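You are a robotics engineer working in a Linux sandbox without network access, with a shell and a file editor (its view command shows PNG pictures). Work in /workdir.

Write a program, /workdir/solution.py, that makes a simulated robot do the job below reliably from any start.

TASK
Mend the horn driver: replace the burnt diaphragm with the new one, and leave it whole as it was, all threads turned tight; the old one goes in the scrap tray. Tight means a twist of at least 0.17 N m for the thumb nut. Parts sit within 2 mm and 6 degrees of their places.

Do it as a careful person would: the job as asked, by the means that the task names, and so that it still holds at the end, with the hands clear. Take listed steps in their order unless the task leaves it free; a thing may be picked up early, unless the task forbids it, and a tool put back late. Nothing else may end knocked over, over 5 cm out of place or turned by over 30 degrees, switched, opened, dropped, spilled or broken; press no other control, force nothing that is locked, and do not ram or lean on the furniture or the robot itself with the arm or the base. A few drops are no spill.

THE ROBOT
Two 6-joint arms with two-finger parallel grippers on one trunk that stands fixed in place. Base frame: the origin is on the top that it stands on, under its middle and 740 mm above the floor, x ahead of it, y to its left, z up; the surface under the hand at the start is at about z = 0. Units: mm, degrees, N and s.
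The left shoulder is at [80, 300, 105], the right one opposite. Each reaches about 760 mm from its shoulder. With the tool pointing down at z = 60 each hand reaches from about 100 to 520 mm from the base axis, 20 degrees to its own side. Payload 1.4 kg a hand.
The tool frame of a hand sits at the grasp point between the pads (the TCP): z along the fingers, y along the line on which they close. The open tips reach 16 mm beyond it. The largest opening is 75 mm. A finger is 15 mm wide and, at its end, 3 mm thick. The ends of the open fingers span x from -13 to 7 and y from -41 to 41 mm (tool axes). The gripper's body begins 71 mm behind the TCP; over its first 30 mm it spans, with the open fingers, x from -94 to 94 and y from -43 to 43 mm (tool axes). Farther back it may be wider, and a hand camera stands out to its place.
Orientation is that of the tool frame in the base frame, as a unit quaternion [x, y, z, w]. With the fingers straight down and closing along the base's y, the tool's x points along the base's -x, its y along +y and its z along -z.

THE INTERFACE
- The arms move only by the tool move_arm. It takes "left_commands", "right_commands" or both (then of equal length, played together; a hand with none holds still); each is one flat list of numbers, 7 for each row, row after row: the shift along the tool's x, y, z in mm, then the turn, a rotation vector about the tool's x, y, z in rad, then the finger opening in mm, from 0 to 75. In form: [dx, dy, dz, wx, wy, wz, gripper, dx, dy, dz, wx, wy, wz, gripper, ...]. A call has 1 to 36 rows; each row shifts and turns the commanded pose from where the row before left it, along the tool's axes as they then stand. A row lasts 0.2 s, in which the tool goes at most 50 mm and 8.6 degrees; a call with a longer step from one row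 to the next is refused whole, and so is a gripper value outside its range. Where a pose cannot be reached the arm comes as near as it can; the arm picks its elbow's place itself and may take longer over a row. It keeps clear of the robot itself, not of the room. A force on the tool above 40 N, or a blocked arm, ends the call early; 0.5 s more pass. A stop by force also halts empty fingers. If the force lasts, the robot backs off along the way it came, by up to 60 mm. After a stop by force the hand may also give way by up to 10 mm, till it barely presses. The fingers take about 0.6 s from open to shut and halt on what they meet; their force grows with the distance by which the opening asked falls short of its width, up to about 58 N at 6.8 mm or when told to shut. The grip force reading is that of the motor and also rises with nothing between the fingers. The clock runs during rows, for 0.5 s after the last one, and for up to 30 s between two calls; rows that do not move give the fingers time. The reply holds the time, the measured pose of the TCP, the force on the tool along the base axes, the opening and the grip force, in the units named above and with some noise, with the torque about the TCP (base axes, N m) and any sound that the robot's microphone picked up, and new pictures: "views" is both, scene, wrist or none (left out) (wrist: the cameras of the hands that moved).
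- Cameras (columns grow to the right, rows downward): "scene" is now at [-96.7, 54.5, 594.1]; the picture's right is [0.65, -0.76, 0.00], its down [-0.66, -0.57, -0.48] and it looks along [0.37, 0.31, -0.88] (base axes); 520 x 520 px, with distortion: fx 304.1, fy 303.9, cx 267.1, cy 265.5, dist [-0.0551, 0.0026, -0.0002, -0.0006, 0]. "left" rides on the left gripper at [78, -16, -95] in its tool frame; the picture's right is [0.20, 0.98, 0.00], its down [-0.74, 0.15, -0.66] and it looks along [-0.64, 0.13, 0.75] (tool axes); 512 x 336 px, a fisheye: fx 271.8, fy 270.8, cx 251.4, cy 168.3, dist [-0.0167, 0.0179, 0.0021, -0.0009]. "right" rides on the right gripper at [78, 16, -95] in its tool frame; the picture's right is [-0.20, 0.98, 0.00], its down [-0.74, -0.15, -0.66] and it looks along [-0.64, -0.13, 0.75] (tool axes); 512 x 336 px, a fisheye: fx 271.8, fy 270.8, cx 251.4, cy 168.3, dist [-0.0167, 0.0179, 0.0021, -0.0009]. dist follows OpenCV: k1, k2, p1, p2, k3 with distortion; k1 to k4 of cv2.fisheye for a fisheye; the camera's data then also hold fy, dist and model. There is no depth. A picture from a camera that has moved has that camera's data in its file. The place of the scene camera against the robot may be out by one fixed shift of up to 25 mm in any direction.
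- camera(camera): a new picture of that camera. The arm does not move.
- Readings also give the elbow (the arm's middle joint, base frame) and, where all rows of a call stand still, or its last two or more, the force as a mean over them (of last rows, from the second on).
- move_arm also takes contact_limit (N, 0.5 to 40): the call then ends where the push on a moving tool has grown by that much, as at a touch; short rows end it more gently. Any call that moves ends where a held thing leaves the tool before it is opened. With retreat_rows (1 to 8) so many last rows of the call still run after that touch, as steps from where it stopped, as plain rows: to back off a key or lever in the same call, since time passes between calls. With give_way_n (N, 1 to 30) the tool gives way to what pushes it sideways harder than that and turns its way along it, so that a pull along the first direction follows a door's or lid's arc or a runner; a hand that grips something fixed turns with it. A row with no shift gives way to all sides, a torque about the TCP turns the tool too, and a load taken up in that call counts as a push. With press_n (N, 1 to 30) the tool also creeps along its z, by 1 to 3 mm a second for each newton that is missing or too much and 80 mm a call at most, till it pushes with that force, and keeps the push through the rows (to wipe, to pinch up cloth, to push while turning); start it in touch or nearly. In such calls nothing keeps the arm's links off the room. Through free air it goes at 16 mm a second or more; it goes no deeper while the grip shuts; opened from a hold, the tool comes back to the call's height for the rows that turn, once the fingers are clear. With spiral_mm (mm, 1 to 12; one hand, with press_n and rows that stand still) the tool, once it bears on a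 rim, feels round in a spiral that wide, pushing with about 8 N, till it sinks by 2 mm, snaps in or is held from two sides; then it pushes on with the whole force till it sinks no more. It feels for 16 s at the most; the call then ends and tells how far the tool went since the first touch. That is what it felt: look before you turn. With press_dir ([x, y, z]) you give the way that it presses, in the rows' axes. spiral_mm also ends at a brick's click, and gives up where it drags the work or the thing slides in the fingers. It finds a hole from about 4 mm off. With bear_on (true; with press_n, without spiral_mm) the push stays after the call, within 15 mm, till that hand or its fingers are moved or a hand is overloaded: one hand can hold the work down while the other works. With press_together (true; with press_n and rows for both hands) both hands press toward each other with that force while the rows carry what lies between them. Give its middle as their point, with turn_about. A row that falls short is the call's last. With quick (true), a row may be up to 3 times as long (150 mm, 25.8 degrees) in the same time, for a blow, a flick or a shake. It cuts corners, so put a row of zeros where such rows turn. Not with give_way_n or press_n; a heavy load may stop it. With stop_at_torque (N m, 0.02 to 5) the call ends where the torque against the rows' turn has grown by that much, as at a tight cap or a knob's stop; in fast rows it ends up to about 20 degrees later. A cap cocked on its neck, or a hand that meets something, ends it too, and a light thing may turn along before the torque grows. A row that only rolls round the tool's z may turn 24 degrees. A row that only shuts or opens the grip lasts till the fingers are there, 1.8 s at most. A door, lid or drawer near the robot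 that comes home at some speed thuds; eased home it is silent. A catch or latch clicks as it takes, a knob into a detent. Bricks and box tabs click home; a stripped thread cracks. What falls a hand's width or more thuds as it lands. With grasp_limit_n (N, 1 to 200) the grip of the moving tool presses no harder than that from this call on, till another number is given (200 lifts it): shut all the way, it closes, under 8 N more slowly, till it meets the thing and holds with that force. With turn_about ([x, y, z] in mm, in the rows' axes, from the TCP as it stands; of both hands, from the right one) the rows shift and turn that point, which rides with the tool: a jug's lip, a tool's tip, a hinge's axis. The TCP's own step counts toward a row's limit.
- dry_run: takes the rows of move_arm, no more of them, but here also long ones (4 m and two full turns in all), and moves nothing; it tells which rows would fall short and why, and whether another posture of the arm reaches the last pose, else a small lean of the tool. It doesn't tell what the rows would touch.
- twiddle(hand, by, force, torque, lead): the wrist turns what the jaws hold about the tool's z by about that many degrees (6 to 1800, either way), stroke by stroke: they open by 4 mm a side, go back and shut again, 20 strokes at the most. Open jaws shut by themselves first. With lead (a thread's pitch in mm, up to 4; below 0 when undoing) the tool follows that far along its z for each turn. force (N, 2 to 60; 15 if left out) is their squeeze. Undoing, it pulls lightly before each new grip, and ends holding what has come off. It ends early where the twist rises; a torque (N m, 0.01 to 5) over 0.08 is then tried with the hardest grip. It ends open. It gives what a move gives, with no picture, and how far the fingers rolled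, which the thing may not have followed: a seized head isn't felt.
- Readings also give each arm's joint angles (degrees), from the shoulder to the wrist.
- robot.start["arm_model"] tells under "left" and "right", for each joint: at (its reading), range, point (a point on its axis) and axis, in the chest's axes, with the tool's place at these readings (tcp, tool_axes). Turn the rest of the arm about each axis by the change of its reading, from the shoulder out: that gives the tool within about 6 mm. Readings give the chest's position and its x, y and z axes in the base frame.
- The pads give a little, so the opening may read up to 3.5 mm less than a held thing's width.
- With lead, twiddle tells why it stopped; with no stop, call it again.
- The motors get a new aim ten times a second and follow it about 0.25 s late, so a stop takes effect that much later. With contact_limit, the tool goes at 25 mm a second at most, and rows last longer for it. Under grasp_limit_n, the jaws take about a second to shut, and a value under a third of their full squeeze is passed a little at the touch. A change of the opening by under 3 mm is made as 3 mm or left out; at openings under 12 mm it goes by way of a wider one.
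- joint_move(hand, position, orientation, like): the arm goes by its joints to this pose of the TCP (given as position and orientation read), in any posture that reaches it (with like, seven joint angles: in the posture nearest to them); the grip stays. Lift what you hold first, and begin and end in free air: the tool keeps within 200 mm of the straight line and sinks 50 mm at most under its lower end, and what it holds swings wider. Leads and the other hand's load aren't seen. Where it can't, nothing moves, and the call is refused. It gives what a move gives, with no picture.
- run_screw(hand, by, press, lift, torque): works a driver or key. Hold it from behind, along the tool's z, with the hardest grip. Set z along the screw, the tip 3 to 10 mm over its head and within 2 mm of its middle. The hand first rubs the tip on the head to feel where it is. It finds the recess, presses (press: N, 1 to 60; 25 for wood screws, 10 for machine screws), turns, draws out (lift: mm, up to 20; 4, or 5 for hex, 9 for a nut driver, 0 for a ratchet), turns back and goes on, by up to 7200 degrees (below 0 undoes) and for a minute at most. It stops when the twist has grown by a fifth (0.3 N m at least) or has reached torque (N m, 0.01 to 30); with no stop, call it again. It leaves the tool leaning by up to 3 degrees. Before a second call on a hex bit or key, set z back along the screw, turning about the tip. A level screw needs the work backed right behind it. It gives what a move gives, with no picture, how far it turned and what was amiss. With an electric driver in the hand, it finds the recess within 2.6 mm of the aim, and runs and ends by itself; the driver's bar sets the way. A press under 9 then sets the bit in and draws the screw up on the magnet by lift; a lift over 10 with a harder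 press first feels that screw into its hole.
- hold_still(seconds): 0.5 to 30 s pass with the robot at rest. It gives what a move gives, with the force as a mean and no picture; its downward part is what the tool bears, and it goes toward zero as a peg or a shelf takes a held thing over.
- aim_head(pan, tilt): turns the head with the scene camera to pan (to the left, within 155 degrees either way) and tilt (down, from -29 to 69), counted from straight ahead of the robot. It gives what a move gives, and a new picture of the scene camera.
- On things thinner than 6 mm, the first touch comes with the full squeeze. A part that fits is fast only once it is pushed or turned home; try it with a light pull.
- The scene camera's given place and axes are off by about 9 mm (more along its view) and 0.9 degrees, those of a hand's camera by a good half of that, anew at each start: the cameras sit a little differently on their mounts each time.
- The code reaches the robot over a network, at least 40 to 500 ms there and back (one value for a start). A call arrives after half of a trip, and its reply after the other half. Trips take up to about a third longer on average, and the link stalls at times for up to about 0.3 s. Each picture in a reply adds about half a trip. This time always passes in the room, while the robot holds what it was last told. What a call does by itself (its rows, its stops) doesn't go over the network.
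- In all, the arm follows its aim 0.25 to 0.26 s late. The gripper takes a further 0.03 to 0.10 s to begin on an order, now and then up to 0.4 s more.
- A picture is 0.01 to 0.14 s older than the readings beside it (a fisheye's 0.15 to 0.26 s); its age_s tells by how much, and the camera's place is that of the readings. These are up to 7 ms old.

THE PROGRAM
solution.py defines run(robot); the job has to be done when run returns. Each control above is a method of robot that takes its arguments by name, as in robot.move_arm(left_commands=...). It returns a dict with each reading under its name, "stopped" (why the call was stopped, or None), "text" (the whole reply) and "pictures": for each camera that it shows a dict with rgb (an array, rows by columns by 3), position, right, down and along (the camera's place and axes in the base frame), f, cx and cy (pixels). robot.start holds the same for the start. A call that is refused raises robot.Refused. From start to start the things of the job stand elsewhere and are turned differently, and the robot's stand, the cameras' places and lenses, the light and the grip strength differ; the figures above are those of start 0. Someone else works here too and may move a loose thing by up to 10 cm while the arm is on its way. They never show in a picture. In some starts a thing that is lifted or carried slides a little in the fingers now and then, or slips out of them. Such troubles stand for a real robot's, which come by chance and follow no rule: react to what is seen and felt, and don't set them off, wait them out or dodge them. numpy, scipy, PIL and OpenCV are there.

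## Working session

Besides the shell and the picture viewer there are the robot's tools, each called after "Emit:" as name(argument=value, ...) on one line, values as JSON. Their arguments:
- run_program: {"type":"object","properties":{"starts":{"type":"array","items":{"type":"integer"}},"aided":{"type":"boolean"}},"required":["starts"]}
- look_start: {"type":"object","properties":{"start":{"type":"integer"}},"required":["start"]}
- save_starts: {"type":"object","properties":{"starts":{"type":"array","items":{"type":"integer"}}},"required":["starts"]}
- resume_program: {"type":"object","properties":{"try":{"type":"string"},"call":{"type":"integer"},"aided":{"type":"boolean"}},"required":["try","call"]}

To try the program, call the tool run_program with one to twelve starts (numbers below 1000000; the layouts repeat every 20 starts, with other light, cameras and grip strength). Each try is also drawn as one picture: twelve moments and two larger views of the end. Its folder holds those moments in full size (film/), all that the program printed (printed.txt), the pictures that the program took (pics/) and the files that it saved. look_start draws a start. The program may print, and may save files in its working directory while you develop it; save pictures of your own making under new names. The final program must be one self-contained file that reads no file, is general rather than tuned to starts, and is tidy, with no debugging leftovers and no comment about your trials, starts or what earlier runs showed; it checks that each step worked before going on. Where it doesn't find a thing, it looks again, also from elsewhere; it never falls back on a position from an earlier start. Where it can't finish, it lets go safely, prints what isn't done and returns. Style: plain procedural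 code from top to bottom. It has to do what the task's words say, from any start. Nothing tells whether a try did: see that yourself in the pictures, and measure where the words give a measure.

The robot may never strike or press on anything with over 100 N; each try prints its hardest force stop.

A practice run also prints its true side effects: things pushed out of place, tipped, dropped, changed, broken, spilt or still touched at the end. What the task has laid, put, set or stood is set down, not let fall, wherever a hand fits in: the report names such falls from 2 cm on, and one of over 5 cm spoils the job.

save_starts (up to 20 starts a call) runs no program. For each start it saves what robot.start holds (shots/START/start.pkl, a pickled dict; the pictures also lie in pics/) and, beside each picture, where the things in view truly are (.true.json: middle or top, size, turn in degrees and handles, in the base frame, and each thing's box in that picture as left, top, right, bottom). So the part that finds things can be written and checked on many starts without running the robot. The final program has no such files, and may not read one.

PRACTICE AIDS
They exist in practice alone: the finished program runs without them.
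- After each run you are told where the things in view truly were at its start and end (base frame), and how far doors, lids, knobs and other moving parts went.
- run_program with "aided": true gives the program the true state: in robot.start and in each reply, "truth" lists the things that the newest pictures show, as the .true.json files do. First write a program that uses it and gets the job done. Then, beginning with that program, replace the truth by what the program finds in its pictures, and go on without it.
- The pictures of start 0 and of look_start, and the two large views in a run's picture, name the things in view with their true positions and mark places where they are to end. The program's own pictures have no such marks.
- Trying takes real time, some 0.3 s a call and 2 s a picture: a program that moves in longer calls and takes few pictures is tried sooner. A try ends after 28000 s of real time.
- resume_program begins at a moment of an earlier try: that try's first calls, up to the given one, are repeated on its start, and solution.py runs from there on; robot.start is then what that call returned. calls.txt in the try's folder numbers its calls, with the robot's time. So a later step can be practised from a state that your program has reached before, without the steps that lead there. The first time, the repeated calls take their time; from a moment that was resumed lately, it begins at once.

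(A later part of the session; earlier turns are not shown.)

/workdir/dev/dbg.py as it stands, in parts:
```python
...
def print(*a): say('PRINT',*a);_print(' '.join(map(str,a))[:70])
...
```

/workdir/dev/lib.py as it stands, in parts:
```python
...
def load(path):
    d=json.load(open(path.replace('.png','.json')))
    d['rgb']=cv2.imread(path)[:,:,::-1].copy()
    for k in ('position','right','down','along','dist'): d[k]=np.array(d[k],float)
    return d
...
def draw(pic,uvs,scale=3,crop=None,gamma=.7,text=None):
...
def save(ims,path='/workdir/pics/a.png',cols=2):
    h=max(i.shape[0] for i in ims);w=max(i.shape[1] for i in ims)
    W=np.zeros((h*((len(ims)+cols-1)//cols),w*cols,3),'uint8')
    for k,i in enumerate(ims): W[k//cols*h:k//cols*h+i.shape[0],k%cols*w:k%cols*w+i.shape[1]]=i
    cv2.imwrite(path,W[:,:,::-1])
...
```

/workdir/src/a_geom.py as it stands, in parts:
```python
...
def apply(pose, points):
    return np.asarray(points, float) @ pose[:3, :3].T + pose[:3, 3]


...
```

View /workdir/pics/b.png

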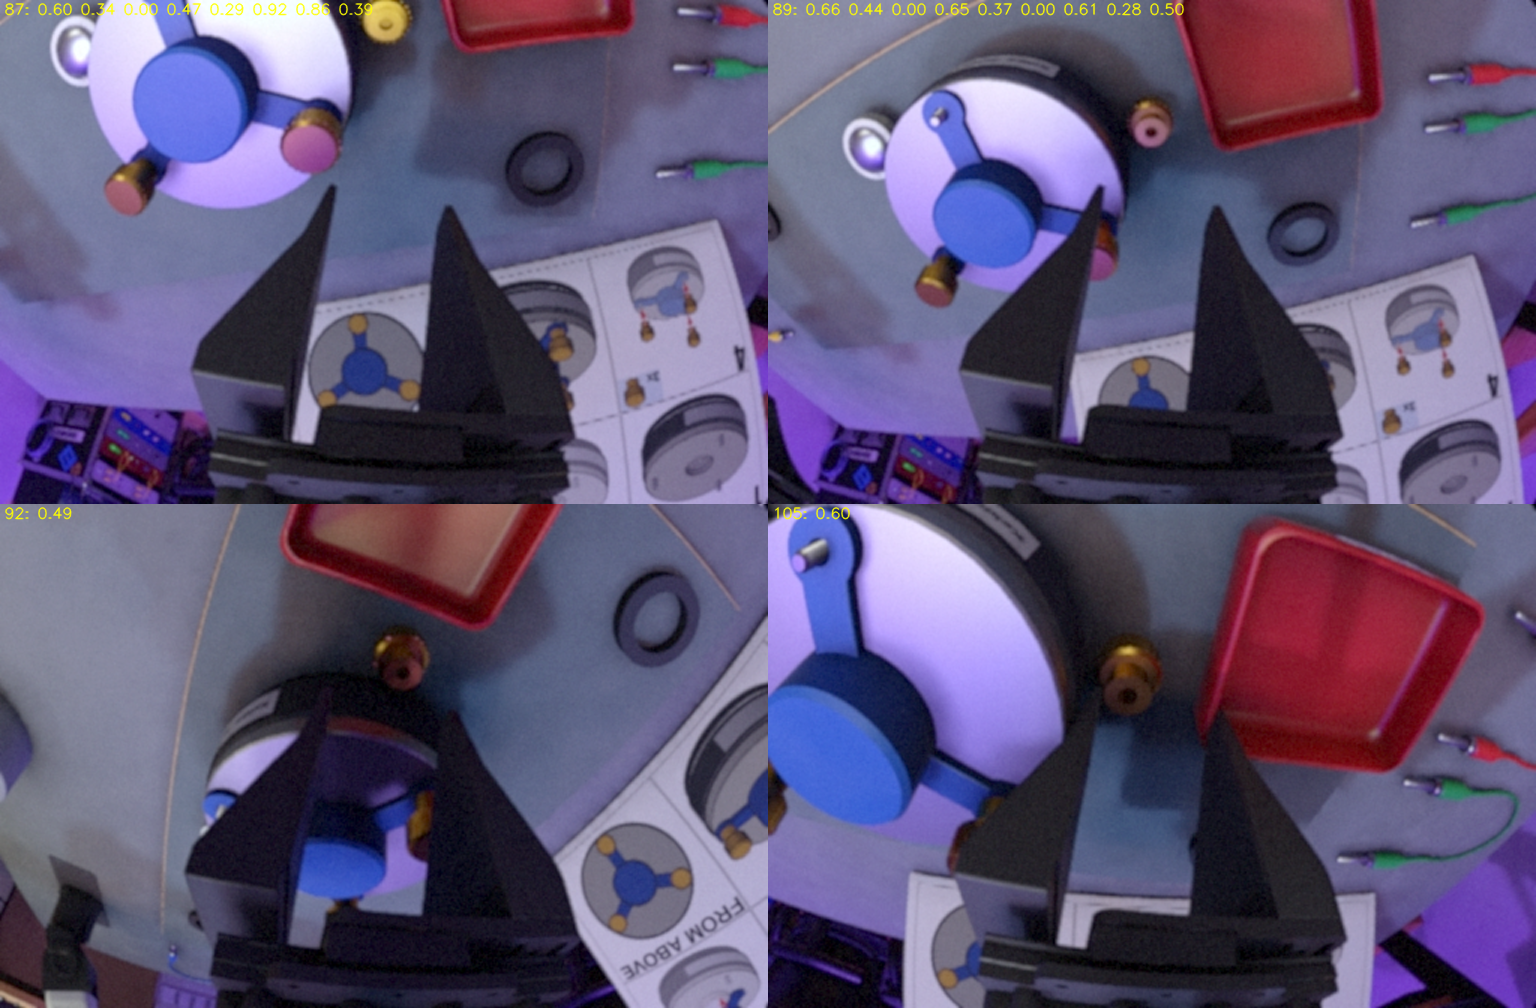

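View /workdir/pics/a.png

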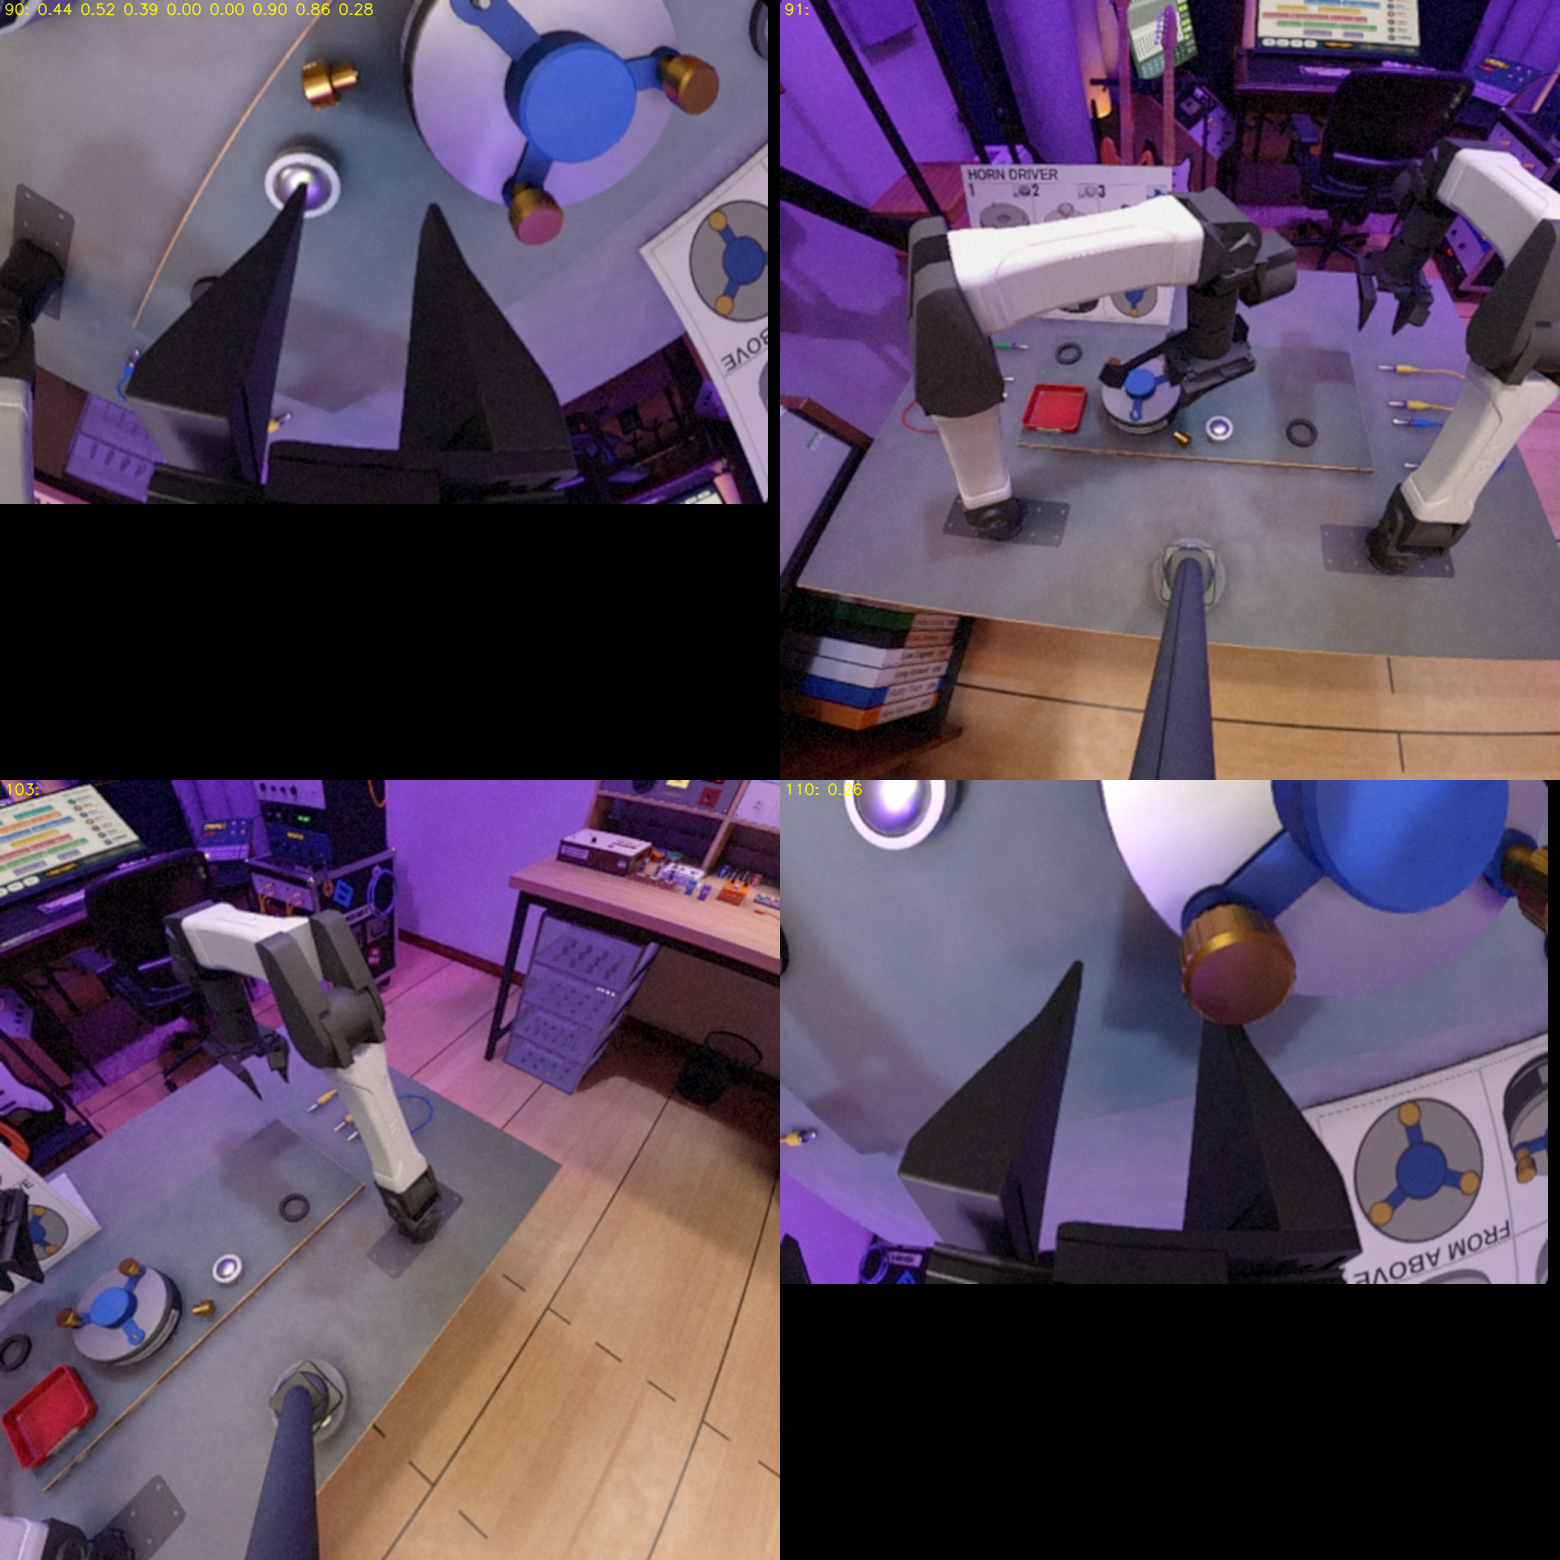

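```bash
cd /workdir; cat > dev/t22.py <<'E'
exec(open('/workdir/dev/lib.py').read())
F=pickle.load(open('/workdir/runs/020_start34/fits.pkl','rb'))
ims=[]
print([c for c in F if F[c][0]['model']!='fisheye'])
def box(pose):
    pts=[]
    for z in (-71,-101):
        for x in np.linspace(-94,94,30): pts+=[(x,-43,z),(x,43,z)]
        for y in np.linspace(-43,43,15): pts+=[(-94,y,z),(94,y,z)]
    return apply(pose,pts)
for c,crop in ((91,(220,140,340,300)),(91,(370,110,470,240)),(103,(90,130,220,250))):
    ims.append(draw(F[c][0],[],5,crop,gamma=.45))
save(ims,cols=3)
E
python3 dev/t22.py
```

```text
[1, 13, 91, 94, 97, 100, 103]
```

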